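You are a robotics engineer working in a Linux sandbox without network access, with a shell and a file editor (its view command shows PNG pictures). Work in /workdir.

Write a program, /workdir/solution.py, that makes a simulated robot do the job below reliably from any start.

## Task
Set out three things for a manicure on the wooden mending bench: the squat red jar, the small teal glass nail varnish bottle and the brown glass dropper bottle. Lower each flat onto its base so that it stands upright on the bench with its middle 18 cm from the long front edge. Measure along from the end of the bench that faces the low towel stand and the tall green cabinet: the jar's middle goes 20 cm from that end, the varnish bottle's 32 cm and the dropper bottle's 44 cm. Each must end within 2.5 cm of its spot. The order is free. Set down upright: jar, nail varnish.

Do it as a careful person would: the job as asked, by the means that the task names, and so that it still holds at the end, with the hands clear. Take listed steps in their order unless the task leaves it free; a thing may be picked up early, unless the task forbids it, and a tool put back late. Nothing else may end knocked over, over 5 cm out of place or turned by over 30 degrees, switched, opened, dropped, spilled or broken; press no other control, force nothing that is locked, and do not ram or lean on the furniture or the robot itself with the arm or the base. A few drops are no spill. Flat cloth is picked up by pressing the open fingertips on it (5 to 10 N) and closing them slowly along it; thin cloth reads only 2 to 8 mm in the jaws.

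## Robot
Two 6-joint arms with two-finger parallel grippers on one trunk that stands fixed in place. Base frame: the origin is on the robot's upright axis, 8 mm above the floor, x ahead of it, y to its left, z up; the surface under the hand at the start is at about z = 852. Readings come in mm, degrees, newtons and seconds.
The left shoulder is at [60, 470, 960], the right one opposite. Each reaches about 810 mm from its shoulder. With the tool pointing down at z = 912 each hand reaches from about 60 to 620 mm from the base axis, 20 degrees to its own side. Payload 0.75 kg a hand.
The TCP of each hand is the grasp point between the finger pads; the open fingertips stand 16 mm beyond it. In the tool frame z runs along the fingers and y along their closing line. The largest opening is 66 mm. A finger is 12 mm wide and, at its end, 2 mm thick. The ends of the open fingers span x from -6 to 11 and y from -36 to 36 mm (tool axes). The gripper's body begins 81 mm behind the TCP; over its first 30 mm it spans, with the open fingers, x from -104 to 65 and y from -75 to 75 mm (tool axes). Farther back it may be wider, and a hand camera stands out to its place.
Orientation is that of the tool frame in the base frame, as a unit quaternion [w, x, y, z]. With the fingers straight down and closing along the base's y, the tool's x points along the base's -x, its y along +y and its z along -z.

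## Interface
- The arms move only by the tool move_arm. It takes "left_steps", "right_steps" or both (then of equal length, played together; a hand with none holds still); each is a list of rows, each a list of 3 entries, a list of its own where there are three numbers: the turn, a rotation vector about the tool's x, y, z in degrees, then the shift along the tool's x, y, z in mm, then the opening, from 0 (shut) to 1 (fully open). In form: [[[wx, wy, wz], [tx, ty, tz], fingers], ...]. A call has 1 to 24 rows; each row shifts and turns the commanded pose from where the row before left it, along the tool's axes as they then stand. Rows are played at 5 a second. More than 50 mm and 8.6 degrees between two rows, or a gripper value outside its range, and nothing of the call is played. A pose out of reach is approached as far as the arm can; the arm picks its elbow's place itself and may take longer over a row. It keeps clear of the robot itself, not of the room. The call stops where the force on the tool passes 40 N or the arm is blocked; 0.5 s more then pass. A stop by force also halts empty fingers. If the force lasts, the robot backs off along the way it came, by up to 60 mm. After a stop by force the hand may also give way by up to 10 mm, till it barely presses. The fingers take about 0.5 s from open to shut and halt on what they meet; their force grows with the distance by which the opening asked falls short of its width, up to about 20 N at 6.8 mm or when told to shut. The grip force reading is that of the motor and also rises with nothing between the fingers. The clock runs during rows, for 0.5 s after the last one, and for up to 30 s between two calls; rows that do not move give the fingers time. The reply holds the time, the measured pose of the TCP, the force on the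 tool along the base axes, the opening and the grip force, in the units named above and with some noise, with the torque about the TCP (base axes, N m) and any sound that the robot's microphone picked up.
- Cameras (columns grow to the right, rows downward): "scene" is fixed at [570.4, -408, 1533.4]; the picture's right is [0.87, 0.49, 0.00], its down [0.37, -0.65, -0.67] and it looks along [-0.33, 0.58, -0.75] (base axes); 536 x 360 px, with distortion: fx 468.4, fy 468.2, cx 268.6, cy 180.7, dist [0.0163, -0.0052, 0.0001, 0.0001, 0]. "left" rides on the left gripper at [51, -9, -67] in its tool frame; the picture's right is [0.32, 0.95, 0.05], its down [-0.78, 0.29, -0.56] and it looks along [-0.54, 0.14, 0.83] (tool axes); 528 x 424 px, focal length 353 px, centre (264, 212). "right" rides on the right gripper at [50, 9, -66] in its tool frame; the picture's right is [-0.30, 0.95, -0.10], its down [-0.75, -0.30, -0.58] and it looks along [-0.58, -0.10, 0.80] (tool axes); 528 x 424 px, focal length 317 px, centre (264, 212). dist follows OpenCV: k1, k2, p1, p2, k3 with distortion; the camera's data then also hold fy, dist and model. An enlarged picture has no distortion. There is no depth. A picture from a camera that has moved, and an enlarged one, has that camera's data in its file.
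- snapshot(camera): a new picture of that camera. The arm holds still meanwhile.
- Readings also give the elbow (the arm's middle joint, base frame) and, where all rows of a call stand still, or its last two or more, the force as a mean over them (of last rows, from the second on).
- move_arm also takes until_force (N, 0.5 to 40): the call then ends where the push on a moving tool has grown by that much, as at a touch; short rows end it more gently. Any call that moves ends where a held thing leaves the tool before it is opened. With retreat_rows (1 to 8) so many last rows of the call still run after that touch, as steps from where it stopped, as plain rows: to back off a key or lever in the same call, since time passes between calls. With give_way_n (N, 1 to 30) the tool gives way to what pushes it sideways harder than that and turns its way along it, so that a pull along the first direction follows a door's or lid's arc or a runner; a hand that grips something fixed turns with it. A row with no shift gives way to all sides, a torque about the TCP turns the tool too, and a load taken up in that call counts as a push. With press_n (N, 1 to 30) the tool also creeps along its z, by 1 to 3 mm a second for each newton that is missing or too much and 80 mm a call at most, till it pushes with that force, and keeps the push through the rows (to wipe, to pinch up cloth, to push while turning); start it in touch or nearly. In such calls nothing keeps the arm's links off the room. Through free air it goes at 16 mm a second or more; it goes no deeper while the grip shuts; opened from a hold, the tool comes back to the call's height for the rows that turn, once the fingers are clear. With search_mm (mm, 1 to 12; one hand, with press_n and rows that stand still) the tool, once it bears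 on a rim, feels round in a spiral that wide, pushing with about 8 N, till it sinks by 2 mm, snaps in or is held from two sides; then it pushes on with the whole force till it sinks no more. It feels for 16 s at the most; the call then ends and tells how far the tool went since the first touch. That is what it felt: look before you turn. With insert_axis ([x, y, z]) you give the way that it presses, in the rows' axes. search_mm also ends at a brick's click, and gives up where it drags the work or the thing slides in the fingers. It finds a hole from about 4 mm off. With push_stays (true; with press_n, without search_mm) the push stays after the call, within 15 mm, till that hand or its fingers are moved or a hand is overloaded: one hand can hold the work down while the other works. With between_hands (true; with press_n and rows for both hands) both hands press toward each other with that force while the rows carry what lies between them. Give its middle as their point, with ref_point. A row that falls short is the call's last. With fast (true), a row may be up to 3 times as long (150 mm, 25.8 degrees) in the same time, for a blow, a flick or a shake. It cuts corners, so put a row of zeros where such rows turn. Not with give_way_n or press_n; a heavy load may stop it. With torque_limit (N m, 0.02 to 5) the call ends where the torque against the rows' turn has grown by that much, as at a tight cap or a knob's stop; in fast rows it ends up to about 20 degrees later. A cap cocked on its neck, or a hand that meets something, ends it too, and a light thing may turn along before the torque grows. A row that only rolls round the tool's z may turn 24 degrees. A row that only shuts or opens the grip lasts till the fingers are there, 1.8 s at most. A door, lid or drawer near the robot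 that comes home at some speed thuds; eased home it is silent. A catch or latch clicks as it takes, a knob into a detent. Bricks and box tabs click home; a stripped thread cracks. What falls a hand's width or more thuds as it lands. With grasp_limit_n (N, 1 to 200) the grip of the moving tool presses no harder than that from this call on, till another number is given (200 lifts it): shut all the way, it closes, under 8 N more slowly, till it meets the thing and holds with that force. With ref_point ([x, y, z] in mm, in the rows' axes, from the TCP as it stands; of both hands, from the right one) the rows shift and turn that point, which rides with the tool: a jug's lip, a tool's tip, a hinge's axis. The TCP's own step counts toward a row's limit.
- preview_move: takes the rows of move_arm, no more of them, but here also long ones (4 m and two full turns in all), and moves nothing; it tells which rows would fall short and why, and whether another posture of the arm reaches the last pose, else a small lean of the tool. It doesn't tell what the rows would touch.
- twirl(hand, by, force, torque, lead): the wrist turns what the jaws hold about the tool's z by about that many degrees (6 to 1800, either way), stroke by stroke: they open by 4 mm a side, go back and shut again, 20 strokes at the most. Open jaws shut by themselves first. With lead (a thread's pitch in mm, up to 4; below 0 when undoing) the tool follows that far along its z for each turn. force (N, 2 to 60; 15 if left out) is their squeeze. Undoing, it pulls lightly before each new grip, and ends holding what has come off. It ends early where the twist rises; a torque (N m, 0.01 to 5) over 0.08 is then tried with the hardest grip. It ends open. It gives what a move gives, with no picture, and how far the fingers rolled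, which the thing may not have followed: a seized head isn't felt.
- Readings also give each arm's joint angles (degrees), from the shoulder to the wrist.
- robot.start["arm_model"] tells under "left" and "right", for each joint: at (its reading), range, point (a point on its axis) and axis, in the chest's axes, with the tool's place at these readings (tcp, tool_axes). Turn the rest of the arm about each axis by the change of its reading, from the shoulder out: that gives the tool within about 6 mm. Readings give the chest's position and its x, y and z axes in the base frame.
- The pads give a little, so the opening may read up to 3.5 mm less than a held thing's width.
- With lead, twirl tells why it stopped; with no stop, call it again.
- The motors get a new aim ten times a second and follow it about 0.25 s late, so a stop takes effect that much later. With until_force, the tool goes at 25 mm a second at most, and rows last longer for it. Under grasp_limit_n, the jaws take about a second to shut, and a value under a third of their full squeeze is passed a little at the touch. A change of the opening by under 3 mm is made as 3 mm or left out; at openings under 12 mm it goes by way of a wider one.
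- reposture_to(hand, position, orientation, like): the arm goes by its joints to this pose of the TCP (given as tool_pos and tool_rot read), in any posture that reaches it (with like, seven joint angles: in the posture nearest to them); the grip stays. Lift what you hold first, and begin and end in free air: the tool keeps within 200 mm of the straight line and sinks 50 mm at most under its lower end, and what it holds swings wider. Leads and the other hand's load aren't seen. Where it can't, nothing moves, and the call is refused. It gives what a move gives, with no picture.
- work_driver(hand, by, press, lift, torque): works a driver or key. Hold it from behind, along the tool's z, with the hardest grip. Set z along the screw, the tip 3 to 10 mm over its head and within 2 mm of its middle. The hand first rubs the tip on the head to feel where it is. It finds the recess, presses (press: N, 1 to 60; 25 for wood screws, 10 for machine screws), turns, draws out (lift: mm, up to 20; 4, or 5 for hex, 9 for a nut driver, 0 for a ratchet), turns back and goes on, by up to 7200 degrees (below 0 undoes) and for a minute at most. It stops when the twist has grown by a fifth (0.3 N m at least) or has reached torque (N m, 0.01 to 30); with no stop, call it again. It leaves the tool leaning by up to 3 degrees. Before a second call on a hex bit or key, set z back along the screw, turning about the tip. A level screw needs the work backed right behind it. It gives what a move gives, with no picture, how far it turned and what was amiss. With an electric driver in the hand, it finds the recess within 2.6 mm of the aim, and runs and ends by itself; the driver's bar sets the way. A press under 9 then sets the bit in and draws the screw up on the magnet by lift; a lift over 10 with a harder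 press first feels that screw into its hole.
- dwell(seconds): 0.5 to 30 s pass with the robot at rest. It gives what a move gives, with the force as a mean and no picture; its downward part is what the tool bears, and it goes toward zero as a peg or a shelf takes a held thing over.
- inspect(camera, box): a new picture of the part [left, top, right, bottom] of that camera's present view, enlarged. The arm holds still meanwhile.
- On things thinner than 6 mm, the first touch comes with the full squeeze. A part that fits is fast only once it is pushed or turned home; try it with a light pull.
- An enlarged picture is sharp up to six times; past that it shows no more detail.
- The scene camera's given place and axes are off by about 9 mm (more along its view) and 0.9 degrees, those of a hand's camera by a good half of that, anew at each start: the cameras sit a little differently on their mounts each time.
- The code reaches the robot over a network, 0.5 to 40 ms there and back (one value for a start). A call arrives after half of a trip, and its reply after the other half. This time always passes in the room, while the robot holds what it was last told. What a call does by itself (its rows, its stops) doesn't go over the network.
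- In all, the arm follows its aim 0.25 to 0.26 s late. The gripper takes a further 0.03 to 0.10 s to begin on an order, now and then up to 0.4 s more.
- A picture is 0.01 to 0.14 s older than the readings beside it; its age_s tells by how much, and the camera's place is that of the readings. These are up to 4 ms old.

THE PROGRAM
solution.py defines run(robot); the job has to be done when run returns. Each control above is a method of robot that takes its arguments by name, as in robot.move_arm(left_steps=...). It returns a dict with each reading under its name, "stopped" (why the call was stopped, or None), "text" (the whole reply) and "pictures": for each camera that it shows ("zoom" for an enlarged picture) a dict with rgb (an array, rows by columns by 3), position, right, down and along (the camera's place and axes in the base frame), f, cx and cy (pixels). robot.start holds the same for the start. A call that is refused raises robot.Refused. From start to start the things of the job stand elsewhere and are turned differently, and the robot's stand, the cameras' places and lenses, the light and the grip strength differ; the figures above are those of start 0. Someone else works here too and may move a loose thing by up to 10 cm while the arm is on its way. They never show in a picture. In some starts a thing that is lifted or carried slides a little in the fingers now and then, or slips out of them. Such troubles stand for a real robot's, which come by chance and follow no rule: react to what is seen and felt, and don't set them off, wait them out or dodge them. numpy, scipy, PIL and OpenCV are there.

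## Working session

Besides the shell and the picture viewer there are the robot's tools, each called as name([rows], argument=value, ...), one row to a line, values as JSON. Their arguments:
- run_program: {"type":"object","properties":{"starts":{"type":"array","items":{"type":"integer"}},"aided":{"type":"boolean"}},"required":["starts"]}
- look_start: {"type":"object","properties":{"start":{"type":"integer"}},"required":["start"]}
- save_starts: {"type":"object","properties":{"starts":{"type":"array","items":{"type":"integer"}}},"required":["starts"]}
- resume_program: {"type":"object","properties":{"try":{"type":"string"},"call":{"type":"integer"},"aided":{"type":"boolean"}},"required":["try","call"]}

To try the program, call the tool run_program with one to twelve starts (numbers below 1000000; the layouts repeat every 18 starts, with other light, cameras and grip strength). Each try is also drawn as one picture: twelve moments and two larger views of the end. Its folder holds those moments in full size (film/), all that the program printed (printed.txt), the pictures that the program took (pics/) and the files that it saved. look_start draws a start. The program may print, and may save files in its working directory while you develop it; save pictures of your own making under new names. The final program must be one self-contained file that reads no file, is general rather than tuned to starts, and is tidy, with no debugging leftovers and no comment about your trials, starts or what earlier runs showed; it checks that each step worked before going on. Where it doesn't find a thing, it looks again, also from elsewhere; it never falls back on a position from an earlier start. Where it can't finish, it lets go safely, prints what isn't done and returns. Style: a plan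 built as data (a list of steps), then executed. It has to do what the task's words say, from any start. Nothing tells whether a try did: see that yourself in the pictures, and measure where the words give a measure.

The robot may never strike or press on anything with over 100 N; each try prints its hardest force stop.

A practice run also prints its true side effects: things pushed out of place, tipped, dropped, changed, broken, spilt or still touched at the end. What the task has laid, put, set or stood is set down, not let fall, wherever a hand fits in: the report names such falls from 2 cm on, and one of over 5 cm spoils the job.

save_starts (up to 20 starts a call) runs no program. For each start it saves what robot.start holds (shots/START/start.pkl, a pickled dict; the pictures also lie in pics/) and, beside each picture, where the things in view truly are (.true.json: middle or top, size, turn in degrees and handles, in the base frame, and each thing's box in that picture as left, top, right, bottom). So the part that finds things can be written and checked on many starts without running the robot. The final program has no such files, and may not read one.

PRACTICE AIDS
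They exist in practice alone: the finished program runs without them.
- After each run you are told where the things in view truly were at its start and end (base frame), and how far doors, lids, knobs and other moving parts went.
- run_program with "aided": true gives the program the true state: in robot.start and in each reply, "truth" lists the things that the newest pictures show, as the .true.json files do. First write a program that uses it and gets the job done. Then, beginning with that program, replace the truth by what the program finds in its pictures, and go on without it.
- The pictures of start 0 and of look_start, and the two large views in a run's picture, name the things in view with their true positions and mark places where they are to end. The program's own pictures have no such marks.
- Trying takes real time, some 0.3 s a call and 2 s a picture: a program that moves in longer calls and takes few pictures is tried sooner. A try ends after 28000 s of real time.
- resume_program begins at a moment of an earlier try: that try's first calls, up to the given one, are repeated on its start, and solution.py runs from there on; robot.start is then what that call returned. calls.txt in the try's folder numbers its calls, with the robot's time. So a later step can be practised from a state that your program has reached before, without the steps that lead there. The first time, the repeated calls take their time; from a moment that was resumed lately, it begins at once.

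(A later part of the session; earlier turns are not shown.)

run_program(starts=[0,1,3,4,5,6,8,11,13,15], aided=true)

```text
start 0: the program ran to its end; ended at 31 s after 33 calls; force stops 0; side effects: none; picture: runs/003_start0/film.png
truly, at the start (base frame, mm): face scrub jar middle [432.0, 153.0, 885.0], turned 11.0 degrees; mending bench top [478.0, 829.0, 852.0], turned -85.0 degrees; nail varnish middle [498.0, 129.0, 889.0], turned -76.0 degrees; dropper bottle middle [360.0, -166.0, 897.0], turned 121.0 degrees; battery middle [596.0, -44.0, 858.0], turned -75.0 degrees; battery middle [602.0, -119.0, 858.0], turned -70.0 degrees; folded glasses middle [593.0, 217.0, 872.0], turned -80.0 degrees; bangle middle [592.0, 51.0, 857.0], turned 148.0 degrees; battery middle [635.0, -41.0, 858.0], turned -85.0 degrees; battery middle [642.0, -115.0, 858.0], turned -80.0 degrees; lint roller middle [598.0, 378.0, 877.0], turned -165.0 degrees; battery test button middle [731.0, -193.0, 875.0], slid to -0.0 (shut 0.0, open 3.0); sewing tape measure middle [535.0, 498.0, 859.0], turned -115.0 degrees
truly, at the end (base frame, mm): face scrub jar middle [432.0, 153.0, 885.0], turned 11.0 degrees; mending bench top [478.0, 829.0, 852.0], turned -85.0 degrees; nail varnish middle [498.0, 129.0, 889.0], turned -76.0 degrees; dropper bottle middle [360.0, -166.0, 897.0], turned 121.0 degrees
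truly, parts that move: battery test button slides from 0 (shut) to 3 (open) mm: -0 at the start, -0 to -0 on the way, -0 at the end; ultrasonic cleaner button slides from 0 (shut) to 3 (open) mm: -0 at the start, -0 to -0 on the way, -0 at the end; label print button slides from 0 (shut) to 3 (open) mm: -0 at the start, -0 to -0 on the way, -0 at the end; battery tester front contact spring slides from 0 (shut) to 4 (open) mm: -0 at the start, -0 to -0 on the way, -0 at the end
right [ 370. -150. 1130.] err [ 14.6 -30.1  12.2] [  0.8   0.4 -69.2] None [-22.2, -17.6, -19.5] [37.5, 28.8, 0.0, 32.6, 11.5, 125.7, 52.7] [] 3.1 7.1
right [ 360. -370. 1170.] err [-151.   135.9   -1.2] [  1.6  -1.6 -72.8] None [11.2, 12.0, 9.5] [48.3, -1.4, 0.0, 73.7, 16.2, 125.5, 43.5] [] 2.5 9.1
left [ 370.  150. 1130.] err [-25.1  -6.4  -7.1] [ 1.   2.3 58.7] None [-18.0, 18.5, -15.8] [45.0, 29.1, 0.0, 36.7, 10.4, 125.3, 38.8] [] 1.3 11.5
left [ 370.  330. 1170.] err [-173.   -96.5   -6.3] [ 1.3  1.8 58.8] None [10.1, -11.6, 8.9] [51.6, -2.3, 0.0, 75.5, 14.0, 125.1, 36.5] [] 2.7 13.5
left [ 432.  153. 1086.] err [-63.6  46.4  -8. ] [ 1.3  2.5 57.9] None [-12.2, 11.0, -8.8] [40.4, 11.7, 0.0, 71.4, 1.8, 98.8, 58.1] [] 2.6 15.7
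left [432. 153. 996.] err [-62.4  42.6  -3.3] [ 0.3  2.1 58.3] None [3.5, -2.0, 6.7] [40.7, 12.1, 0.0, 87.2, 1.8, 81.7, 58.2] [] 1.8 17.1
left [ 370.  330. 1150.] err [-176.3  -92.    -7. ] [ 2.3  2.1 58.4] None [1.1, 0.9, -9.5] [58.6, -13.9, 0.0, 89.0, 2.1, 107.2, 77.6] [] 2.8 19.2
left [ 490.48600235  134.84993881 1084.8499428 ] err [-76.6 102.9 -12.4] [ 1.4  2.8 58.1] None [-14.7, 10.7, -7.7] [37.8, 9.0, 0.0, 76.8, -9.7, 89.1, 57.7] [] 3.4 21.4
left [493.30375147 132.65621176 995.28121425] err [-74.1 103.4  -5.5] [ 0.6  2.5 58.1] None [2.5, -2.7, 7.5] [37.6, 10.4, 0.0, 91.0, -10.1, 73.0, 60.1] [] 1.8 22.8
left [ 370.  330. 1150.] err [-176.5  -93.1  -10.6] [ 2.2  1.9 58.4] None [0.0, 0.6, -9.7] [58.9, -13.9, 0.0, 89.7, 1.8, 106.4, 77.8] [] 3.2 25.2
right [ 360. -166. 1086.] err [ 40.3 -11.3   9.9] [  1.9  -1.1 -72.2] None [-10.4, -8.4, -6.3] [41.0, 18.1, 0.0, 58.6, -0.6, 101.3, 67.6] [] 3.2 27.3
right [ 360. -166.  996.] err [46.  -5.5 10.4] [  2.3  -1.3 -72.2] None [6.4, 5.1, 6.3] [41.0, 18.0, 0.0, 75.9, -0.6, 83.7, 67.9] [] 1.7 28.7
right [ 370. -330. 1150.] err [-122.3   96.3   -7.8] [  0.6  -1.7 -72.5] None [1.0, 0.6, -9.6] [52.5, -9.5, 0.0, 84.8, -1.5, 104.1, 84.6] [] 2.9 30.9

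start 1: the program ran to its end; ended at 30 s after 33 calls; force stops 0; side effects: none; picture: runs/003_start1/film.png
truly, at the start (base frame, mm): face scrub jar middle [351.0, -90.0, 899.0], turned -176.0 degrees; nail varnish middle [357.0, 248.0, 903.0], turned -60.0 degrees; dropper bottle middle [268.0, -113.0, 914.0], turned 160.0 degrees; battery middle [565.0, -127.0, 874.0], turned -82.0 degrees; bangle middle [559.0, 3.0, 874.0], turned 178.0 degrees; folded glasses middle [593.0, 132.0, 889.0], turned -87.0 degrees; battery middle [563.0, -202.0, 874.0], turned -77.0 degrees; battery middle [605.0, -128.0, 874.0], turned -92.0 degrees; battery middle [603.0, -203.0, 874.0], turned -87.0 degrees; lint roller middle [618.0, 292.0, 894.0], turned -172.0 degrees
truly, at the end (base frame, mm): face scrub jar middle [351.0, -90.0, 899.0], turned -176.0 degrees; nail varnish middle [357.0, 248.0, 903.0], turned -60.0 degrees; dropper bottle middle [268.0, -113.0, 914.0], turned 160.0 degrees
truly, parts that move: battery test button slides from 0 (shut) to 3 (open) mm: -0 at the start, -0 to -0 on the way, -0 at the end; battery tester front contact spring slides from 0 (shut) to 4 (open) mm: -0 at the start, -0 to -0 on the way, -0 at the end; battery charger front contact spring slides from 0 (shut) to 4 (open) mm: -0 at the start, -0 to -0 on the way, -0 at the end; battery charger middle contact spring slides from 0 (shut) to 4 (open) mm: -0 at the start, -0 to -0 on the way, -0 at the end; battery charger back contact spring slides from 0 (shut) to 4 (open) mm: -0 at the start, -0 to -0 on the way, -0 at the end
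right [ 370. -150. 1130.] err [ 16.2 -30.9  14. ] [  0.7   0.6 -73.2] None [-21.0, -16.4, -17.1] [37.0, 28.8, 0.0, 32.3, 12.2, 125.5, 56.7] [] 2.8 6.6
right [ 360. -370. 1170.] err [-183.2  137.8    3.7] [  0.2  -0.2 -73.2] None [10.4, 12.7, 9.1] [52.0, -4.2, 0.0, 76.4, 19.5, 125.6, 49.2] [] 2.8 8.7
left [ 370.  150. 1130.] err [-24.7  -5.6  -5.6] [ 0.8  2.2 58.9] None [-17.7, 18.2, -15.0] [44.9, 29.2, 0.0, 36.1, 10.4, 125.6, 39.0] [] 1.2 11.0
left [ 370.  330. 1170.] err [-174.   -95.9   -7. ] [ 1.3  2.3 58.5] None [10.3, -10.5, 8.2] [51.4, -2.6, 0.0, 76.1, 14.4, 124.9, 36.1] [] 2.6 12.9
right [ 351.  -90. 1103.] err [ 74.1 -56.5  15. ] [  0.1   1.3 -71. ] None [-9.1, -6.5, -4.9] [41.1, 40.8, 0.0, 14.8, 1.5, 124.7, 60.3] [] 3.2 15.4
right [ 351.  -90. 1013.] err [ 74.8 -56.   -1.7] [ -2.1   1.7 -71.5] None [21.4, 17.8, 6.3] [41.1, 28.9, 0.0, 57.9, 1.2, 95.5, 60.1] [] 2.1 16.8
right [ 370. -330. 1150.] err [-163.7   89.6   12. ] [ -0.2   1.  -71.5] None [7.6, 9.3, 6.9] [56.8, -13.3, 0.0, 84.6, 1.0, 108.9, 88.6] [] 3.2 19.3
left [ 357.  248. 1103.] err [-105.1  -63.3    0. ] [-0.1  2.3 58.1] None [1.8, 0.2, 6.3] [54.8, -2.4, 0.0, 84.7, 2.3, 97.9, 76.4] [] 2.8 21.2
left [ 357.  248. 1013.] err [-107.   -66.4    1.2] [-0.   2.3 58.2] None [2.0, 0.0, 6.7] [55.4, -1.8, 0.0, 101.1, 2.2, 81.0, 76.4] [] 1.7 22.5
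left [ 370.  330. 1150.] err [-176.9  -92.8   -8.7] [ 2.   2.3 58.5] None [2.6, -0.9, -8.4] [58.7, -14.1, 0.0, 89.6, 2.2, 106.6, 77.7] [] 2.2 24.2
right [ 268. -113. 1103.] err [91.3 22.6 21.9] [  0.3   1.  -73.2] None [-11.4, -12.5, -9.3] [51.3, 38.4, 0.0, 17.9, 1.2, 123.5, 65.4] [] 2.6 26.2
right [ 268. -113. 1013.] err [93.5 25.9  3. ] [ -1.9   1.  -73.5] None [17.7, 22.1, 7.6] [51.4, 28.2, 0.0, 58.1, 1.0, 95.5, 65.2] [] 2.1 27.6
right [ 370. -330. 1150.] err [-181.9   78.5   15.1] [ -0.2   1.  -73.2] None [7.6, 10.6, 8.9] [58.9, -16.6, 0.0, 87.1, 1.0, 109.7, 92.4] [] 3.1 30.0

start 3: the program ran to its end; ended at 30 s after 33 calls; force stops 0; side effects: none; picture: runs/003_start3/film.png
truly, at the start (base frame, mm): face scrub jar middle [394.0, 137.0, 885.0], turned 13.0 degrees; nail varnish middle [387.0, 221.0, 888.0], turned -2.0 degrees; dropper bottle middle [399.0, 54.0, 899.0], turned -7.0 degrees; battery middle [569.0, -43.0, 860.0], turned -78.0 degrees; battery middle [571.0, -118.0, 860.0], turned -73.0 degrees; battery middle [609.0, -42.0, 860.0], turned -88.0 degrees; battery middle [611.0, -117.0, 860.0], turned -83.0 degrees; folded glasses middle [581.0, 218.0, 874.0], turned -83.0 degrees; bangle middle [617.0, 61.0, 859.0], turned 140.0 degrees; lint roller middle [596.0, 378.0, 879.0], turned -168.0 degrees
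truly, at the end (base frame, mm): face scrub jar middle [394.0, 137.0, 885.0], turned 13.0 degrees; nail varnish middle [387.0, 221.0, 888.0], turned -2.0 degrees; dropper bottle middle [399.0, 54.0, 899.0], turned -7.0 degrees
truly, parts that move: battery test button slides from 0 (shut) to 3 (open) mm: -0 at the start, -0 to -0 on the way, -0 at the end; battery tester front contact spring slides from 0 (shut) to 4 (open) mm: -0 at the start, -0 to -0 on the way, -0 at the end; ultrasonic cleaner button slides from 0 (shut) to 3 (open) mm: -0 at the start, -0 to -0 on the way, -0 at the end; battery charger front contact spring slides from 0 (shut) to 4 (open) mm: -0 at the start, -0 to -0 on the way, -0 at the end; battery charger middle contact spring slides from 0 (shut) to 4 (open) mm: -0 at the start, -0 to -0 on the way, -0 at the end
right [ 370. -150. 1130.] err [ 14.6 -30.6  13. ] [  0.7   0.5 -69.3] None [-21.1, -16.2, -16.7] [37.5, 28.9, 0.0, 32.3, 11.6, 126.0, 52.8] [] 3.1 7.1
right [ 360. -370. 1170.] err [-150.1  135.2   -2.6] [  1.4  -1.8 -73.1] None [11.0, 12.4, 9.5] [48.2, -1.4, 0.0, 73.9, 16.1, 125.4, 43.6] [] 2.7 9.1
left [ 370.  150. 1130.] err [-26.1  -7.1  -8.1] [ 1.4  2.2 58.9] None [-20.4, 20.1, -16.7] [45.2, 29.5, 0.0, 36.1, 10.3, 125.8, 39.2] [] 1.3 11.4
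left [ 370.  330. 1170.] err [-172.4  -96.5   -6.8] [ 1.9  2.  58.5] None [11.4, -13.2, 9.4] [51.5, -1.9, 0.0, 75.3, 14.0, 125.6, 36.2] [] 2.6 13.4
left [ 394.  137. 1088.] err [-32.3  21.8 -10.5] [ 1.6  2.3 57.9] None [-14.1, 14.4, -8.9] [45.1, 17.0, 0.0, 63.9, 1.8, 101.3, 58.3] [] 2.7 15.6
left [394. 137. 998.] err [-30.9  20.   -8.6] [ 1.3  2.3 58.6] None [5.8, -5.0, 6.4] [45.1, 17.0, 0.0, 80.8, 1.8, 84.0, 58.5] [] 1.7 17.0
left [ 370.  330. 1150.] err [-175.1  -92.4   -7.5] [ 2.7  2.1 58.2] None [0.9, 0.0, -10.5] [58.5, -13.5, 0.0, 88.8, 1.9, 107.3, 77.1] [] 3.2 19.3
left [ 387.  221. 1088.] err [-98.2 -24.6  -5.6] [ 1.5  2.2 58.4] None [-11.1, 10.8, -7.6] [49.1, 0.8, 0.0, 84.9, 1.8, 96.1, 70.3] [] 2.5 20.9
left [387. 221. 998.] err [-99.7 -24.8  -1.4] [ 0.5  2.  58.6] None [2.4, -1.7, 7.8] [49.3, 1.1, 0.0, 100.9, 1.8, 78.8, 70.2] [] 1.8 22.2
left [ 370.  330. 1150.] err [-176.8  -94.5  -10. ] [ 2.7  1.8 58.3] None [0.9, -0.7, -9.7] [59.2, -13.5, 0.0, 89.2, 1.8, 106.9, 78.0] [] 2.4 24.1
left [ 394.97800147   58.93554982 1087.49004781] err [ 33.6  55.9 -14. ] [ 1.7  2.5 58.4] None [-21.3, 21.9, -14.5] [46.1, 33.6, 0.0, 37.9, -5.7, 105.2, 52.0] [] 3.1 26.5
left [396.48625092  57.08471864 997.68127988] err [ 35.3  57.6 -29.5] [ 3.3  2.8 58.1] None [20.1, -20.3, 4.4] [45.8, 31.7, 0.0, 61.5, -5.6, 85.0, 53.3] [] 2.0 27.8
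left [ 370.  330. 1150.] err [-177.1  -97.4   -6.8] [ 1.7  1.7 58.3] None [7.3, -10.7, 8.3] [59.6, -13.5, 0.0, 88.6, 1.7, 106.5, 78.2] [] 3.4 30.4

start 4: the program ran to its end; ended at 30 s after 33 calls; force stops 0; side effects: none; picture: runs/003_start4/film.png
truly, at the start (base frame, mm): face scrub jar middle [353.0, -61.0, 890.0], turned 33.0 degrees; mending bench top [517.0, 757.0, 858.0], turned -90.0 degrees; nail varnish middle [436.0, 76.0, 893.0], turned -136.0 degrees; dropper bottle middle [395.0, -263.0, 904.0], turned 14.0 degrees; bangle middle [550.0, 7.0, 864.0], turned -180.0 degrees; folded glasses middle [579.0, 138.0, 879.0], turned -85.0 degrees; lint roller middle [599.0, 298.0, 884.0], turned -170.0 degrees; battery middle [560.0, -123.0, 865.0], turned -80.0 degrees; battery middle [561.0, -198.0, 865.0], turned -75.0 degrees; battery middle [600.0, -122.0, 865.0], turned -90.0 degrees; battery middle [601.0, -197.0, 865.0], turned -85.0 degrees
truly, at the end (base frame, mm): face scrub jar middle [353.0, -61.0, 890.0], turned 33.0 degrees; mending bench top [517.0, 757.0, 858.0], turned -90.0 degrees; nail varnish middle [436.0, 76.0, 893.0], turned -136.0 degrees; dropper bottle middle [395.0, -263.0, 904.0], turned 14.0 degrees; lint roller middle [599.0, 298.0, 884.0], turned -170.0 degrees
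truly, parts that move: battery test button slides from 0 (shut) to 3 (open) mm: -0 at the start, -0 to -0 on the way, -0 at the end; battery tester front contact spring slides from 0 (shut) to 4 (open) mm: -0 at the start, -0 to -0 on the way, -0 at the end; ultrasonic cleaner button slides from 0 (shut) to 3 (open) mm: -0 at the start, -0 to -0 on the way, -0 at the end; battery charger front contact spring slides from 0 (shut) to 4 (open) mm: -0 at the start, -0 to -0 on the way, -0 at the end; label print button slides from 0 (shut) to 3 (open) mm: -0 at the start, -0 to -0 on the way, -0 at the end
right [ 370. -150. 1130.] err [ 16.8 -30.3  11.8] [  0.5   0.  -73.3] None [-19.3, -14.8, -16.3] [37.3, 28.8, 0.0, 32.8, 11.6, 125.2, 56.6] [] 2.9 6.1
right [ 360. -370. 1170.] err [-173.4  143.     3.2] [  0.6  -0.8 -74.3] None [9.1, 11.3, 8.4] [51.4, -2.5, 0.0, 74.5, 19.0, 125.5, 49.3] [] 2.7 8.0
left [ 370.  150. 1130.] err [-25.1  -5.1  -6.1] [ 0.8  2.5 58.7] None [-12.1, 11.2, -9.4] [44.8, 28.8, 0.0, 36.9, 10.6, 125.3, 38.8] [] 1.2 10.4
left [ 370.  330. 1170.] err [-173.5  -95.4   -7.6] [ 1.5  2.  58.5] None [10.8, -12.0, 9.8] [51.5, -2.5, 0.0, 76.1, 14.0, 125.0, 36.1] [] 2.6 12.3
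right [ 352.68285995  -61.44269721 1092.99629285] err [ 69.1 -93.5  26.9] [ -1.8   3.7 -67.9] None [-9.7, -6.6, -4.5] [40.1, 40.4, 0.0, 15.2, 2.9, 126.5, 55.3] [] 3.1 14.8
right [ 352.80178747  -61.27668576 1002.99768303] err [ 67.3 -94.9  10.4] [ -4.    4.2 -68.7] None [20.4, 15.4, 5.3] [40.1, 27.8, 0.0, 59.4, 2.3, 97.0, 54.7] [] 1.8 16.2
right [ 370. -330. 1150.] err [-181.8   59.3   33.3] [ -2.8   3.5 -68.3] None [1.8, -0.1, -8.9] [54.5, -16.8, 0.0, 83.6, 3.7, 115.9, 84.4] [] 3.3 18.8
left [ 430.65727748   81.59849115 1092.24426344] err [ -4.6  77.2 -10.4] [ 1.4  2.9 57.9] None [-16.7, 15.3, -10.5] [43.2, 23.1, 0.0, 54.0, -6.9, 98.6, 53.4] [] 3.7 21.1
left [ 432.66079843   79.49905697 1002.52766465] err [ -2.5  76.6 -19. ] [ 2.1  3.1 58. ] None [14.7, -15.2, 4.8] [43.1, 23.4, 0.0, 72.4, -7.0, 80.7, 55.7] [] 1.9 22.5
left [ 370.  330. 1150.] err [-174.1  -94.7   -4.7] [ 1.4  2.2 58.4] None [7.0, -9.4, 6.2] [58.4, -13.8, 0.0, 88.5, 2.2, 106.7, 77.3] [] 3.4 25.1
right [ 395. -263. 1093.] err [-143.9   -9.    38.5] [ -1.1   3.7 -68.3] None [0.5, 1.4, 7.3] [43.6, -13.5, 0.0, 90.9, 3.4, 104.2, 81.0] [] 2.1 26.4
right [ 395. -263. 1003.] err [-146.1   -5.6   32.8] [ -2.3   4.  -68.5] None [10.4, 7.7, 5.3] [44.4, -13.5, 0.0, 109.4, 3.4, 87.1, 81.0] [] 1.9 27.8
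right [ 370. -330. 1150.] err [-183.2   57.8   34.2] [ -2.3   3.6 -68.8] None [0.6, -1.5, -9.9] [54.6, -17.4, 0.0, 84.0, 3.6, 115.6, 84.8] [] 2.3 29.5

start 5: the program ran to its end; ended at 31 s after 33 calls; force stops 0; side effects: none; picture: runs/003_start5/film.png
truly, at the start (base frame, mm): face scrub jar middle [479.0, 40.0, 885.0], turned -58.0 degrees; mending bench top [579.0, 698.0, 853.0], turned -83.0 degrees; nail varnish middle [538.0, 242.0, 891.0], turned -138.0 degrees; dropper bottle middle [466.0, -237.0, 899.0], turned 180.0 degrees
truly, at the end (base frame, mm): face scrub jar middle [479.0, 40.0, 885.0], turned -58.0 degrees; mending bench top [579.0, 698.0, 853.0], turned -83.0 degrees; nail varnish middle [538.0, 242.0, 891.0], turned -138.0 degrees; dropper bottle middle [466.0, -237.0, 899.0], turned 180.0 degrees
truly, parts that move: ultrasonic cleaner button slides from 0 (shut) to 3 (open) mm: -0 at the start, -0 to -0 on the way, -0 at the end; top right bench drawer slides from 0 (shut) to 408 (open) mm: 0 at the start, 0 to 0 on the way, 0 at the end
right [ 370. -150. 1130.] err [ 16.5 -29.8  12.2] [  0.4   0.1 -73. ] None [-5.9, -4.9, -3.4] [37.3, 29.2, 0.0, 32.0, 11.7, 125.7, 56.5] [] 2.8 6.5
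right [ 360. -370. 1170.] err [-172.9  141.8    2.9] [  0.6  -0.7 -74.5] None [9.7, 11.8, 9.4] [51.1, -2.8, 0.0, 74.8, 19.1, 125.3, 49.3] [] 2.6 8.5
left [ 370.  150. 1130.] err [-25.3  -6.   -6.3] [ 0.8  2.4 58.5] None [-9.3, 10.6, -8.3] [45.0, 29.2, 0.0, 36.3, 10.5, 125.6, 38.6] [] 1.4 11.0
left [ 370.  330. 1170.] err [-172.7  -94.5   -6.4] [ 1.3  2.  58.4] None [9.7, -10.1, 6.5] [51.3, -2.5, 0.0, 75.8, 14.0, 125.2, 35.7] [] 2.6 13.0
left [ 467.16003573   52.15079866 1084.22393322] err [  6.3 121.2 -13.2] [ 1.1  2.7 58.1] None [-13.1, 12.6, -8.1] [42.7, 21.4, 0.0, 61.3, -18.3, 84.6, 54.7] [] 3.5 15.7
left [471.60002233  47.59424916 995.63995826] err [  6.2 125.9  -8.6] [ 0.4  2.3 58.2] None [0.7, -2.5, 5.3] [42.4, 21.9, 0.0, 76.8, -19.7, 68.8, 60.0] [] 1.9 17.1
left [ 370.  330. 1150.] err [-176.7  -93.5   -7.6] [ 1.9  1.7 58.4] None [2.0, -2.8, -4.8] [59.1, -13.9, 0.0, 89.1, 1.7, 106.7, 77.9] [] 3.7 20.0
left [ 533.35126463  244.21738842 1087.66701965] err [-188.3   86.6   -4.6] [ 0.2  2.5 58.2] None [-0.5, -1.1, 5.5] [28.9, -9.3, 0.0, 96.2, -4.5, 91.0, 61.3] [] 2.9 22.0
left [535.09454039 243.38586776 997.79188728] err [-189.    88.    -4.9] [ 0.2  2.4 58. ] None [0.0, -0.3, 5.8] [28.7, -7.7, 0.0, 111.9, -4.8, 73.7, 62.4] [] 1.8 23.4
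left [ 370.  330. 1150.] err [-178.5  -89.4   -2.7] [ 0.7  2.  58.5] None [-3.2, 7.7, -9.0] [58.7, -15.3, 0.0, 89.5, 2.0, 106.6, 77.7] [] 2.8 25.6
right [ 466. -237. 1088.] err [-126.1  -59.5   11.1] [  1.3  -0.  -73.4] None [4.2, 4.8, 7.9] [31.5, -6.1, 0.0, 89.5, 0.5, 95.5, 75.2] [] 3.6 27.9
right [ 466. -237.  998.] err [-124.6  -58.5   13. ] [  1.7  -0.2 -73.8] None [1.8, 2.1, 6.9] [31.5, -5.5, 0.0, 105.8, 0.5, 78.1, 75.3] [] 1.8 29.3
right [ 370. -330. 1150.] err [-145.7   99.     3.7] [  0.5  -0.6 -74.1] None [-3.0, -7.3, -10.7] [55.9, -10.9, 0.0, 84.0, -0.6, 106.5, 89.7] [] 2.6 31.3

start 6: the program ran to its end; ended at 32 s after 33 calls; force stops 0; side effects: none; picture: runs/003_start6/film.png
truly, at the start (base frame, mm): face scrub jar middle [479.0, 33.0, 892.0], turned 136.0 degrees; mending bench top [618.0, 693.0, 861.0], turned -95.0 degrees; nail varnish middle [384.0, 153.0, 895.0], turned -89.0 degrees; dropper bottle middle [406.0, -166.0, 907.0], turned 167.0 degrees; thread spool middle [604.0, 524.0, 886.0], turned 175.0 degrees; size tab middle [643.0, 631.0, 862.0], turned -105.0 degrees; coat button middle [648.0, 691.0, 863.0], turned 175.0 degrees; coat button middle [698.0, 687.0, 863.0], turned 175.0 degrees; battery middle [576.0, -261.0, 868.0], turned -80.0 degrees; empty bobbin middle [663.0, 519.0, 867.0], turned 175.0 degrees; battery middle [583.0, -187.0, 868.0], turned -85.0 degrees; cocktail napkin middle [689.0, 845.0, 862.0], its own corners [[612.0, 949.0, 862.0], [586.0, 774.0, 862.0], [761.0, 746.0, 862.0], [788.0, 921.0, 862.0]], 100% lying open; battery middle [616.0, -265.0, 868.0], turned -90.0 degrees; battery middle [623.0, -190.0, 868.0], turned -95.0 degrees; bangle middle [606.0, -88.0, 867.0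], turned -143.0 degrees
truly, at the end (base frame, mm): face scrub jar middle [479.0, 33.0, 892.0], turned 136.0 degrees; nail varnish middle [384.0, 153.0, 895.0], turned -89.0 degrees; dropper bottle middle [406.0, -166.0, 907.0], turned 167.0 degrees; battery middle [576.0, -261.0, 868.0], turned -80.0 degrees; battery middle [583.0, -187.0, 868.0], turned -85.0 degrees
truly, parts that move: battery test button slides from 0 (shut) to 3 (open) mm: -0 at the start, -0 to -0 on the way, -0 at the end; ultrasonic cleaner button slides from 0 (shut) to 3 (open) mm: -0 at the start, -0 to -0 on the way, -0 at the end; label print button slides from 0 (shut) to 3 (open) mm: -0 at the start, -0 to -0 on the way, -0 at the end; label printer switch turns from -10 (shut) to 10 (open) degrees: -10 at the start, -10 to -10 on the way, -10 at the end; label text dial turns from 0 (shut) to 180 (open) degrees: 0 at the start, 0 to 0 on the way, 0 at the end; battery tester front contact spring slides from 0 (shut) to 4 (open) mm: -0 at the start, -0 to -0 on the way, -0 at the end
right [ 370. -150. 1130.] err [ 14.9 -28.9  11.7] [  1.    0.3 -69.2] None [1.6, 1.2, 4.0] [37.7, 28.8, 0.0, 32.6, 11.4, 125.4, 52.8] [] 3.3 6.3
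right [ 360. -370. 1170.] err [-140.  139.   -3.] [  1.5  -2.3 -74.2] None [10.5, 11.0, 9.1] [47.4, 0.3, 0.0, 71.9, 15.7, 125.5, 43.9] [] 2.5 8.0
left [ 370.  150. 1130.] err [-25.4  -8.4 -12.9] [ 2.3  1.5 58.9] None [-20.5, 21.5, -17.1] [45.6, 30.1, 0.0, 36.2, 9.4, 125.8, 39.3] [] 1.3 12.8
left [ 370.  330. 1170.] err [-172.9 -100.8  -12.4] [ 2.6  1.2 58.6] None [9.8, -13.8, 10.7] [52.5, -1.3, 0.0, 75.7, 13.4, 124.9, 37.0] [] 2.6 14.8
left [ 466.71077211   45.81716608 1091.84264403] err [ 10.4 124.5 -19.6] [ 2.3  1.9 58.1] None [-16.3, 15.8, -9.2] [43.5, 22.4, 0.0, 59.9, -20.4, 85.1, 54.5] [] 3.5 17.3
left [ 471.31923257   41.0107288  1003.40165252] err [ 10.5 131.2 -14.4] [ 1.3  1.5 58.2] None [3.4, -3.0, 7.0] [42.9, 22.4, 0.0, 76.0, -21.8, 68.9, 60.4] [] 1.8 18.6
left [ 370.  330. 1150.] err [-175.6  -97.2  -13.5] [ 2.4  0.7 58.3] None [7.1, -9.9, 5.6] [59.9, -13.2, 0.0, 89.7, 0.8, 105.9, 78.4] [] 7.4 21.4
left [ 384.  153. 1096.] err [-39.8   3.  -14.8] [ 2.1  1.3 58.4] None [-14.6, 15.0, -11.9] [47.5, 15.0, 0.0, 66.2, 0.8, 101.1, 61.6] [] 3.1 23.3
left [ 384.  153. 1006.] err [-37.6   2.6  -9.9] [ 1.6  1.1 58.4] None [2.9, -4.8, 7.5] [47.3, 14.8, 0.0, 82.7, 0.8, 84.4, 61.2] [] 1.9 24.6
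left [ 370.  330. 1150.] err [-175.9  -97.5  -15.4] [ 3.3  1.1 58.3] None [0.9, -0.4, -9.6] [59.8, -12.8, 0.0, 89.6, 1.0, 106.3, 78.5] [] 2.9 26.7
right [ 406. -166. 1096.] err [ 13.9 -54.6   9.5] [  1.7  -1.7 -73.2] None [-15.5, -10.6, -9.7] [35.1, 16.0, 0.0, 59.9, -0.9, 102.1, 66.9] [] 3.2 28.8
right [ 406. -166. 1006.] err [ 23.4 -53.5   4.3] [  1.7  -1.7 -73.6] None [9.6, 7.4, 4.8] [34.6, 16.1, 0.0, 78.1, -1.0, 83.9, 66.9] [] 1.8 30.1
right [ 370. -330. 1150.] err [-111.7   97.9   -5.8] [  0.9  -1.9 -73.5] None [1.3, -0.5, -10.0] [51.3, -8.1, 0.0, 83.0, -1.7, 104.2, 84.3] [] 3.6 32.2

start 8: the program ran to its end; ended at 30 s after 33 calls; force stops 0; side effects: none; picture: runs/003_start8/film.png
truly, at the start (base frame, mm): face scrub jar middle [362.0, 14.0, 883.0], turned 13.0 degrees; nail varnish middle [463.0, 174.0, 892.0], turned 50.0 degrees; dropper bottle middle [278.0, -160.0, 899.0], turned 107.0 degrees; battery middle [562.0, -129.0, 860.0], turned -74.0 degrees; battery middle [560.0, -54.0, 860.0], turned -79.0 degrees; battery middle [602.0, -128.0, 860.0], turned -84.0 degrees; bangle middle [547.0, 75.0, 859.0], turned -179.0 degrees; battery middle [600.0, -53.0, 860.0], turned -89.0 degrees; folded glasses middle [574.0, 206.0, 874.0], turned -84.0 degrees; battery test button middle [686.0, -211.0, 876.0], slid to -0.0 (shut 0.0, open 3.0); lint roller middle [590.0, 367.0, 879.0], turned -169.0 degrees
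truly, at the end (base frame, mm): face scrub jar middle [362.0, 14.0, 883.0], turned 13.0 degrees; nail varnish middle [463.0, 174.0, 892.0], turned 50.0 degrees; dropper bottle middle [278.0, -160.0, 899.0], turned 107.0 degrees
truly, parts that move: battery test button slides from 0 (shut) to 3 (open) mm: -0 at the start, -0 to -0 on the way, -0 at the end; battery tester front contact spring slides from 0 (shut) to 4 (open) mm: -0 at the start, -0 to -0 on the way, -0 at the end; ultrasonic cleaner button slides from 0 (shut) to 3 (open) mm: -0 at the start, -0 to -0 on the way, -0 at the end; battery charger front contact spring slides from 0 (shut) to 4 (open) mm: -0 at the start, -0 to -0 on the way, -0 at the end
right [ 370. -150. 1130.] err [ 16.8 -30.7  13.7] [  0.8   0.1 -73.1] None [-12.2, -9.6, -9.8] [37.2, 28.7, 0.0, 32.4, 11.7, 125.3, 56.5] [] 3.0 6.4
right [ 360. -370. 1170.] err [-185.   138.8    4. ] [  0.4  -0.4 -73.1] None [9.4, 12.1, 9.5] [52.5, -4.3, 0.0, 76.4, 19.4, 125.4, 49.5] [] 2.8 8.5
left [ 370.  150. 1130.] err [-26.2  -6.   -6.6] [ 0.8  2.4 58.2] None [-20.2, 19.8, -17.9] [45.0, 28.8, 0.0, 37.1, 10.4, 125.2, 38.3] [] 1.3 10.8
left [ 370.  330. 1170.] err [-172.7  -95.    -4.7] [ 1.2  2.1 58.3] None [11.3, -12.0, 10.7] [51.3, -2.4, 0.0, 75.4, 14.1, 125.4, 35.7] [] 2.7 12.7
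left [ 357.50818897   20.78233719 1087.16405924] err [54.2 62.7 -1.2] [ 3.5  5.4 54.9] None [-10.8, 11.6, -7.2] [49.4, 43.8, 0.0, 16.3, -5.0, 116.4, 45.4] [] 3.4 15.1
left [359.19261811  18.23896074 997.47753702] err [ 50.   66.6 -17.6] [ 5.3  5.5 55.2] None [20.4, -22.6, 6.3] [49.6, 33.1, 0.0, 56.9, -4.7, 88.4, 48.3] [] 1.9 16.5
left [ 370.  330. 1150.] err [-190.1  -60.1   22.3] [ 3.7  5.3 55.1] None [5.4, -6.8, 2.3] [55.2, -17.5, 0.0, 86.6, 5.1, 114.9, 72.2] [] 7.4 19.2
left [ 462.99648343  174.00258289 1087.99999976] err [-118.7   88.     6.2] [ 3.5  5.8 55. ] None [-13.7, 7.5, -9.5] [34.3, 2.7, 0.0, 80.4, 3.4, 102.5, 53.6] [] 3.0 21.1
left [462.99780214 174.00161431 997.99999985] err [-121.7   85.8    8. ] [ 3.2  5.6 55.3] None [9.6, -5.0, 5.2] [34.9, 2.8, 0.0, 97.2, 3.4, 85.3, 53.4] [] 1.8 22.4
left [ 370.  330. 1150.] err [-190.1  -61.3   19.6] [ 4.6  5.3 55.1] None [0.4, 1.6, -9.7] [55.4, -17.0, 0.0, 86.8, 5.0, 115.1, 72.5] [] 2.8 24.6
right [ 278. -160. 1088.] err [69.2 64.7 13. ] [  0.4   0.1 -72.7] None [-15.2, -19.1, -14.0] [52.5, 26.5, 0.0, 44.2, 0.1, 108.8, 70.3] [] 3.1 26.7
right [ 278. -160.  998.] err [72.3 69.2 -4.2] [ -1.5  -0.1 -72.7] None [16.3, 20.0, 4.9] [52.6, 25.4, 0.0, 66.8, -0.1, 89.2, 70.4] [] 1.9 28.0
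right [ 370. -330. 1150.] err [-154.2  101.8    5.5] [ -0.4  -0.4 -72.5] None [5.6, 8.0, 1.3] [57.4, -10.7, 0.0, 83.4, -0.2, 107.7, 89.8] [] 3.3 30.3

start 11: the program ran to its end; ended at 31 s after 33 calls; force stops 0; side effects: none; picture: runs/003_start11/film.png
truly, at the start (base frame, mm): face scrub jar middle [350.0, -93.0, 881.0], turned -42.0 degrees; mending bench top [544.0, 801.0, 851.0], turned -90.0 degrees; nail varnish middle [533.0, 161.0, 884.0], turned -167.0 degrees; dropper bottle middle [458.0, -77.0, 897.0], turned -160.0 degrees; bangle middle [569.0, 51.0, 857.0], turned 180.0 degrees; battery middle [545.0, -57.0, 857.0], turned -70.0 degrees; battery middle [577.0, -154.0, 857.0], turned -75.0 degrees; folded glasses middle [600.0, 181.0, 872.0], turned -85.0 degrees; battery middle [617.0, -154.0, 857.0], turned -85.0 degrees; battery middle [618.0, -79.0, 857.0], turned -90.0 degrees; lint roller middle [621.0, 341.0, 877.0], turned -170.0 degrees
truly, at the end (base frame, mm): face scrub jar middle [350.0, -93.0, 881.0], turned -42.0 degrees; mending bench top [544.0, 801.0, 851.0], turned -90.0 degrees; nail varnish middle [533.0, 161.0, 884.0], turned -167.0 degrees; dropper bottle middle [458.0, -77.0, 897.0], turned -160.0 degrees
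truly, parts that move: battery test button slides from 0 (shut) to 3 (open) mm: -0 at the start, -0 to -0 on the way, -0 at the end; ultrasonic cleaner button slides from 0 (shut) to 3 (open) mm: -0 at the start, -0 to -0 on the way, -0 at the end; battery tester front contact spring slides from 0 (shut) to 4 (open) mm: -0 at the start, -0 to -0 on the way, -0 at the end; label print button slides from 0 (shut) to 3 (open) mm: -0 at the start, -0 to -0 on the way, -0 at the end
right [ 370. -150. 1130.] err [ 16.8 -29.4  12.1] [  0.2   0.2 -72.7] None [-21.3, -15.2, -17.6] [37.4, 29.4, 0.0, 31.6, 11.6, 125.9, 56.3] [] 2.9 6.2
right [ 360. -370. 1170.] err [-173.5  140.3    2.7] [  0.7  -0.8 -73.8] None [10.5, 11.2, 9.4] [51.2, -3.0, 0.0, 75.1, 18.7, 125.4, 48.5] [] 2.5 8.2
left [ 370.  150. 1130.] err [-25.8  -7.   -5.9] [ 0.6  2.1 58.8] None [-17.2, 17.3, -15.5] [45.1, 29.0, 0.0, 36.4, 10.4, 125.3, 39.0] [] 1.3 10.5
left [ 370.  330. 1170.] err [-173.7  -98.1   -6.8] [ 1.6  2.1 58.6] None [10.2, -12.4, 8.7] [51.9, -2.1, 0.0, 75.4, 14.1, 125.2, 36.5] [] 2.6 12.6
right [ 350.  -93. 1086.] err [ 95.4 -50.5  11.8] [  1.3  -0.3 -73. ] None [-17.1, -12.8, -10.0] [40.3, 40.5, 0.0, 19.9, 0.0, 118.4, 60.9] [] 3.4 15.2
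right [350. -93. 996.] err [100.1 -47.   -4.4] [ -0.8   0.2 -73.3] None [22.4, 19.0, 6.1] [40.2, 33.1, 0.0, 54.5, 0.0, 93.2, 61.0] [] 1.8 16.6
right [ 370. -330. 1150.] err [-142.7  101.7    3.1] [  0.9  -0.6 -73.6] None [9.2, 11.1, 8.4] [55.7, -10.5, 0.0, 83.7, -0.6, 106.0, 89.1] [] 3.2 19.1
left [ 523.63108457  167.12049655 1084.40264243] err [-117.3  116.5   -6.4] [ 0.4  2.8 58.2] None [-0.8, -1.1, 5.7] [34.2, 1.5, 0.0, 85.8, -11.8, 85.8, 59.4] [] 3.4 21.4
left [527.14442785 164.82531035 995.00165152] err [-120.6  119.8   -6.2] [ 0.4  2.4 58.3] None [0.7, 0.6, 6.6] [34.2, 3.2, 0.0, 101.0, -12.8, 69.3, 63.2] [] 1.8 22.8
left [ 370.  330. 1150.] err [-176.9  -94.3   -8.9] [ 2.1  1.9 58.4] None [2.7, -1.4, -7.8] [59.1, -13.8, 0.0, 89.3, 1.9, 106.6, 77.9] [] 3.2 25.2
right [ 450.71345275  -84.19500771 1084.66701557] err [  29.5 -155.    11.4] [  1.1   0.  -73.5] None [-17.9, -10.5, -11.7] [34.1, 20.0, 0.0, 57.1, -12.9, 95.0, 61.0] [] 3.4 27.5
right [453.44590797 -81.49687982 995.16688473] err [  34.5 -157.4   10. ] [  1.1  -0.1 -73.4] None [7.1, 5.4, 5.5] [33.6, 19.9, 0.0, 74.6, -13.0, 77.8, 64.3] [] 1.9 28.8
right [ 370. -330. 1150.] err [-142.8   99.6   -0.5] [ -0.3  -0.9 -73.2] None [1.4, 1.3, -7.3] [55.6, -10.2, 0.0, 84.1, -0.8, 106.5, 88.7] [] 3.5 31.4

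start 13: the program ran to its end; ended at 31 s after 33 calls; force stops 0; side effects: none; picture: runs/003_start13/film.png
truly, at the start (base frame, mm): face scrub jar middle [317.0, 145.0, 882.0], turned 105.0 degrees; mending bench top [634.0, 774.0, 850.0], turned -96.0 degrees; nail varnish middle [545.0, 213.0, 889.0], turned 178.0 degrees; dropper bottle middle [313.0, -32.0, 896.0], turned -8.0 degrees; folded glasses middle [625.0, 151.0, 871.0], turned -91.0 degrees; battery middle [577.0, -105.0, 857.0], turned -86.0 degrees; battery middle [568.0, -180.0, 857.0], turned -81.0 degrees; bangle middle [581.0, 25.0, 856.0], turned 174.0 degrees; lint roller middle [663.0, 308.0, 876.0], turned -176.0 degrees; battery middle [616.0, -110.0, 857.0], turned -96.0 degrees; battery middle [608.0, -184.0, 857.0], turned -91.0 degrees
truly, at the end (base frame, mm): face scrub jar middle [317.0, 145.0, 882.0], turned 105.0 degrees; mending bench top [634.0, 774.0, 850.0], turned -96.0 degrees; nail varnish middle [545.0, 213.0, 889.0], turned 178.0 degrees; dropper bottle middle [313.0, -32.0, 896.0], turned -8.0 degrees
truly, parts that move: battery test button slides from 0 (shut) to 3 (open) mm: -0 at the start, -0 to -0 on the way, -0 at the end; battery tester front contact spring slides from 0 (shut) to 4 (open) mm: -0 at the start, -0 to -0 on the way, -0 at the end; ultrasonic cleaner button slides from 0 (shut) to 3 (open) mm: -0 at the start, -0 to -0 on the way, -0 at the end
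right [ 370. -150. 1130.] err [ 15.  -29.5  11.5] [  1.1   0.5 -69.3] None [-15.9, -13.0, -12.3] [37.5, 28.7, 0.0, 32.9, 11.6, 125.3, 52.8] [] 3.1 7.0
right [ 360. -370. 1170.] err [-161.6  132.9   -1.1] [  1.5  -0.9 -71.8] None [10.4, 10.9, 8.6] [49.2, -2.9, 0.0, 75.5, 16.9, 125.4, 43.6] [] 2.5 8.9
left [ 370.  150. 1130.] err [-25.3  -6.3  -7.4] [ 1.   2.5 58.7] None [-20.2, 20.6, -18.1] [44.9, 29.1, 0.0, 36.8, 10.6, 125.3, 38.8] [] 1.3 11.0
left [ 370.  330. 1170.] err [-173.9  -96.1   -6.4] [ 1.3  2.  58.5] None [10.7, -11.8, 9.6] [51.6, -2.5, 0.0, 75.8, 14.2, 125.0, 36.2] [] 2.4 12.9
left [ 317.  145. 1085.] err [ -1.  -47.3  -7. ] [ 1.7  2.2 58.2] None [-11.9, 18.5, -10.3] [54.6, 21.2, 0.0, 57.4, 2.0, 103.2, 61.5] [] 2.9 15.1
left [317. 145. 995.] err [ -0.3 -49.9 -12.7] [ 2.3  2.2 58.6] None [10.6, -13.7, 4.3] [54.7, 21.4, 0.0, 75.6, 2.0, 85.5, 61.4] [] 1.8 16.4
left [ 370.  330. 1150.] err [-177.7  -97.1   -6.1] [ 1.9  1.8 58.4] None [5.3, -6.9, 1.4] [59.5, -13.4, 0.0, 88.4, 1.9, 106.9, 78.4] [] 3.1 18.8
left [ 537.51813686  216.96461614 1084.09352303] err [-168.3  103.8   -4.7] [ 0.3  2.  58.2] None [0.3, -1.9, 6.9] [31.0, -6.4, 0.0, 94.2, -9.1, 87.5, 61.4] [] 3.0 20.9
left [540.32383554 215.47788509 994.43345189] err [-171.7  106.    -4. ] [ 0.3  2.  58.3] None [1.7, -2.0, 7.6] [31.0, -4.7, 0.0, 109.5, -9.6, 70.8, 64.2] [] 1.7 22.2
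left [ 370.  330. 1150.] err [-175.2  -91.9   -9.8] [ 2.1  1.8 58.5] None [0.5, 3.1, -10.4] [58.6, -14.1, 0.0, 89.8, 1.8, 106.3, 77.6] [] 3.0 24.5
right [ 312.49205745  -32.87936299 1084.98710686] err [  82.5 -109.6   38.8] [ -3.4   6.6 -62.8] None [-17.3, -15.3, -13.6] [42.6, 36.1, 0.0, 22.7, 5.1, 124.9, 48.2] [] 3.2 26.7
right [312.68253591 -32.54960187 994.99194179] err [  75.8 -107.5   23.4] [ -5.3   7.1 -63.4] None [18.7, 16.1, 6.6] [43.3, 26.0, 0.0, 61.5, 4.3, 98.1, 47.2] [] 2.0 28.0
right [ 370. -330. 1150.] err [-199.8    4.4   59.8] [ -4.4   6.4 -63.1] None [1.6, 0.3, -8.9] [47.0, -22.9, 0.0, 83.2, 6.2, 124.8, 73.5] [] 3.5 30.7

start 15: the program ran to its end; ended at 30 s after 33 calls; force stops 0; side effects: none; picture: runs/003_start15/film.png
truly, at the start (base frame, mm): face scrub jar middle [421.0, -17.0, 885.0], turned -157.0 degrees; mending bench top [490.0, 695.0, 853.0], turned -85.0 degrees; nail varnish middle [427.0, 198.0, 890.0], turned -104.0 degrees; dropper bottle middle [318.0, -227.0, 899.0], turned 6.0 degrees; folded glasses middle [607.0, 83.0, 873.0], turned -80.0 degrees; bangle middle [587.0, -76.0, 859.0], turned 142.0 degrees; lint roller middle [613.0, 244.0, 878.0], turned -165.0 degrees; battery middle [612.0, -178.0, 859.0], turned -75.0 degrees; battery middle [619.0, -252.0, 859.0], turned -70.0 degrees
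truly, at the end (base frame, mm): face scrub jar middle [421.0, -17.0, 885.0], turned -157.0 degrees; mending bench top [490.0, 695.0, 853.0], turned -85.0 degrees; nail varnish middle [427.0, 198.0, 890.0], turned -104.0 degrees; dropper bottle middle [318.0, -227.0, 899.0], turned 6.0 degrees
truly, parts that move: top right bench drawer slides from 0 (shut) to 408 (open) mm: 0 at the start, 0 to 0 on the way, 0 at the end; studs drawer slides from 0 (shut) to 110 (open) mm: 0 at the start, 0 to 0 on the way, 0 at the end; battery test button slides from 0 (shut) to 3 (open) mm: -0 at the start, -0 to -0 on the way, -0 at the end; battery tester front contact spring slides from 0 (shut) to 4 (open) mm: -0 at the start, -0 to -0 on the way, -0 at the end
right [ 370. -150. 1130.] err [ 15.9 -28.9  12.7] [  0.5  -0.1 -73.2] None [-20.6, -15.2, -17.6] [37.5, 29.1, 0.0, 32.0, 11.5, 125.6, 56.8] [] 2.8 6.3
right [ 360. -370. 1170.] err [-172.6  141.1    2.8] [  0.5  -0.7 -74.3] None [11.4, 11.6, 9.9] [51.0, -2.7, 0.0, 74.8, 18.9, 125.5, 48.9] [] 2.6 8.3
left [ 370.  150. 1130.] err [-25.6  -7.5  -5.6] [ 0.2  2.2 58.8] None [-20.4, 19.8, -20.6] [45.1, 28.7, 0.0, 36.9, 10.5, 124.7, 38.9] [] 1.4 10.9
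left [ 370.  330. 1170.] err [-172.8  -92.9   -5.5] [ 1.2  2.2 58.5] None [9.4, -10.7, 9.4] [50.9, -2.9, 0.0, 76.1, 14.2, 125.1, 35.6] [] 2.8 12.9
right [ 412.55060018  -27.60270947 1085.63230254] err [ 111.8 -155.8   13.4] [  0.8  -0.2 -73.6] None [-20.7, -16.5, -13.1] [37.9, 39.8, 0.0, 23.7, -17.7, 104.9, 53.8] [] 3.9 16.0
right [415.71912511 -23.62669342 996.52018909] err [ 116.6 -162.6   -5.4] [ -1.2   0.3 -74. ] None [23.5, 17.8, 5.1] [37.1, 34.2, 0.0, 54.9, -17.2, 82.2, 60.4] [] 1.9 17.4
right [ 370. -330. 1150.] err [-142.7  104.5    0.3] [  0.5  -1.  -73.8] None [9.3, 10.8, 7.6] [56.2, -9.9, 0.0, 83.6, -0.9, 105.9, 89.7] [] 3.7 20.1
left [ 427.  198. 1088.] err [-97.7  21.4  -3. ] [ 0.1  2.6 58.1] None [2.2, -2.1, 6.4] [41.7, 2.5, 0.0, 82.3, 2.4, 96.2, 63.4] [] 3.1 22.1
left [427. 198. 998.] err [-97.7  18.3  -3. ] [ 0.2  2.5 58.6] None [2.8, -1.7, 7.2] [42.1, 3.8, 0.0, 97.9, 2.2, 79.2, 63.7] [] 1.8 23.4
left [ 370.  330. 1150.] err [-178.2  -90.9  -13.3] [ 1.8  2.3 58.4] None [1.3, 0.6, -9.7] [58.7, -14.8, 0.0, 91.2, 2.3, 105.5, 77.6] [] 2.7 25.4
right [ 318. -227. 1088.] err [-12.6  74.5   9. ] [  0.8  -0.7 -74.1] None [-9.3, -13.3, -8.5] [52.6, 8.4, 0.0, 72.3, -0.6, 98.6, 83.3] [] 2.5 26.9
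right [ 318. -227.  998.] err [-7.3 78.4 14.5] [  1.7  -0.6 -74.1] None [0.9, 1.8, 6.4] [52.4, 8.6, 0.0, 88.2, -0.6, 81.5, 83.3] [] 2.0 28.3
right [ 370. -330. 1150.] err [-146.1  102.9   -4.3] [ -0.3  -0.6 -74.1] None [1.6, 1.1, -8.3] [56.4, -10.3, 0.0, 84.9, -0.6, 105.7, 90.3] [] 2.8 30.3
```

```bash
cd /workdir; cat > explib.py <<'E'
import numpy as np, pickle, time
from scipy.spatial.transform import Rotation as Rot
OUT=open('out.txt','w')
def say(*a): print(*a,file=OUT,flush=True)
def quatR(q): return Rot.from_quat([q[1],q[2],q[3],q[0]]).as_matrix()
def Rquat(R): q=Rot.from_matrix(R).as_quat(); return [float(q[3]),*map(float,q[:3])]
def toolR(yaw,tilt):
    return Rot.from_euler('z',yaw,degrees=True).as_matrix()@Rot.from_euler('y',-tilt,degrees=True).as_matrix()@np.diag([-1.,1,-1])
def ik(h,p,R):
    d=np.array(p)-200*R[:,2]-[60,470 if h=='left' else -470,960];D=np.linalg.norm(d)
    if D>605: return D,None
    el=np.arcsin(d[2]/D)-np.arccos((D*D+300**2-306**2)/(2*D*300));f=np.r_[d[:2]/np.linalg.norm(d[:2])*np.cos(el),np.sin(el)]
    return round(D),round(np.degrees(np.arccos(f@R[:,2])))
class X:
    def __init__(s,robot):
        s.robot=robot;s.log=[('start',None,robot.start)];s.r=robot.start
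        s.cmd={h:[np.array(robot.start[h+'_tool_pos']),quatR(robot.start[h+'_tool_rot'])] for h in('left','right')}
    def report(s,h,r,tag=''):
        p,R=s.cmd[h];s.r=r
        extra=[l for l in r['text'].split('\n') if not l.startswith(('left','right','chest','time'))]
        say(tag,h,p.round(1),'err',(np.array(r[h+'_tool_pos'])-p).round(1),np.degrees(Rot.from_matrix(quatR(r[h+'_tool_rot'])@R.T).as_rotvec()).round(1),r['stopped'],r[h+'_contact_force'],r[h+'_gripper_width'],r[h+'_finger_force'],r['time'],*extra)
    def go(s,h,p,R,g=1,settle=1,step=35,**kw):
        p=np.array(p,float);p0,R0=s.cmd[h]
        w=Rot.from_matrix(R0.T@R).as_rotvec()
        n=int(max(1,np.ceil(np.linalg.norm(p-p0)/step),np.ceil(np.degrees(np.linalg.norm(w))/8)))
        rows=[];Rc=R0
        for i in range(n):
            rows.append([list(np.degrees(w/n)),list(Rc.T@(p-p0)/n),g]);Rc=Rc@Rot.from_rotvec(w/n).as_matrix()
        rows+=[[[0,0,0],[0,0,0],g]]*settle
        for k in range(0,len(rows),24): r=s.robot.move_arm(**{h+'_steps':rows[k:k+24]},**kw)
        s.cmd[h]=[p,R];s.report(h,r);return r
    def rep(s,h,p,R):
        r=s.robot.reposture_to(hand=h,position=[float(v) for v in p],orientation=Rquat(R));s.cmd[h]=[np.array(p,float),R];s.report(h,r,'rep');return r
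    def snap(s,c):
        q=s.robot.snapshot(camera=c);s.log.append((c,s.r,q));return q
    def save(s): pickle.dump(s.log,open('log.pkl','wb'))
E
python3 -c "
from explib import *
for p,yaw,tilt in [((330,-280,1160),0,-18),((400,-200,1150),-70,-12),((350,-200,1130),60,-5),((350,-330,1150),85,-15)]: print(ik('right',p,toolR(yaw,tilt)))
for p,yaw,tilt in [((330,180,1120),0,-12),((350,190,1130),-75,-5),((370,330,1150),-80,-15)]: print(ik('left',p,toolR(yaw,tilt)))
"
cp explib.py solution.py; cat >> solution.py <<'E'
def run(robot):
    x=X(robot);h='right'
    z=[[0,0,0],[0,0,0],1]
    r=robot.preview_move(right_steps=[z]);say({k:v for k,v in r.items() if k!='truth'})
    r=robot.preview_move(right_steps=[[[0,0,0],[-600,0,0],1]]);say({k:v for k,v in r.items() if k!='truth'})
    x.rep(h,(330,-280,1160),toolR(0,-18))
    x.rep(h,(400,-200,1150),toolR(-70,-12))
    x.rep(h,(350,-200,1130),toolR(60,-5))
    R=toolR(30,10)
    x.rep(h,(440,-260,1000),R)
    x.rep(h,(440,-260,1000),R)
    for dz in (950,900,890,885,880,876,872,868,864,860,856,852,848,856,864,872,880,900): x.go(h,(440,-260,dz),R)
    for dy in (2,4,6,8,10,12,10,8,6,4,2,0): x.go(h,(440,-260+dy,900),R)
    for F in (4,10):
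        x.go(h,(440,-260,850),R,step=5,until_force=F)
        x.cmd[h][0]=np.array(x.r[h+'_tool_pos'])
        x.go(h,(440,-260,920),R)
        x.go(h,(440,-260,900),R)
    x.go(h,(440,-260,1100),R)
    r=x.go(h,(740,-260,1100),R);say([k for k in r])
    x.save()
E
```

```text
(546, 125)
(572, 110)
(554, 112)
(520, 115)
(555, 114)
(558, 113)
(534, 117)
```

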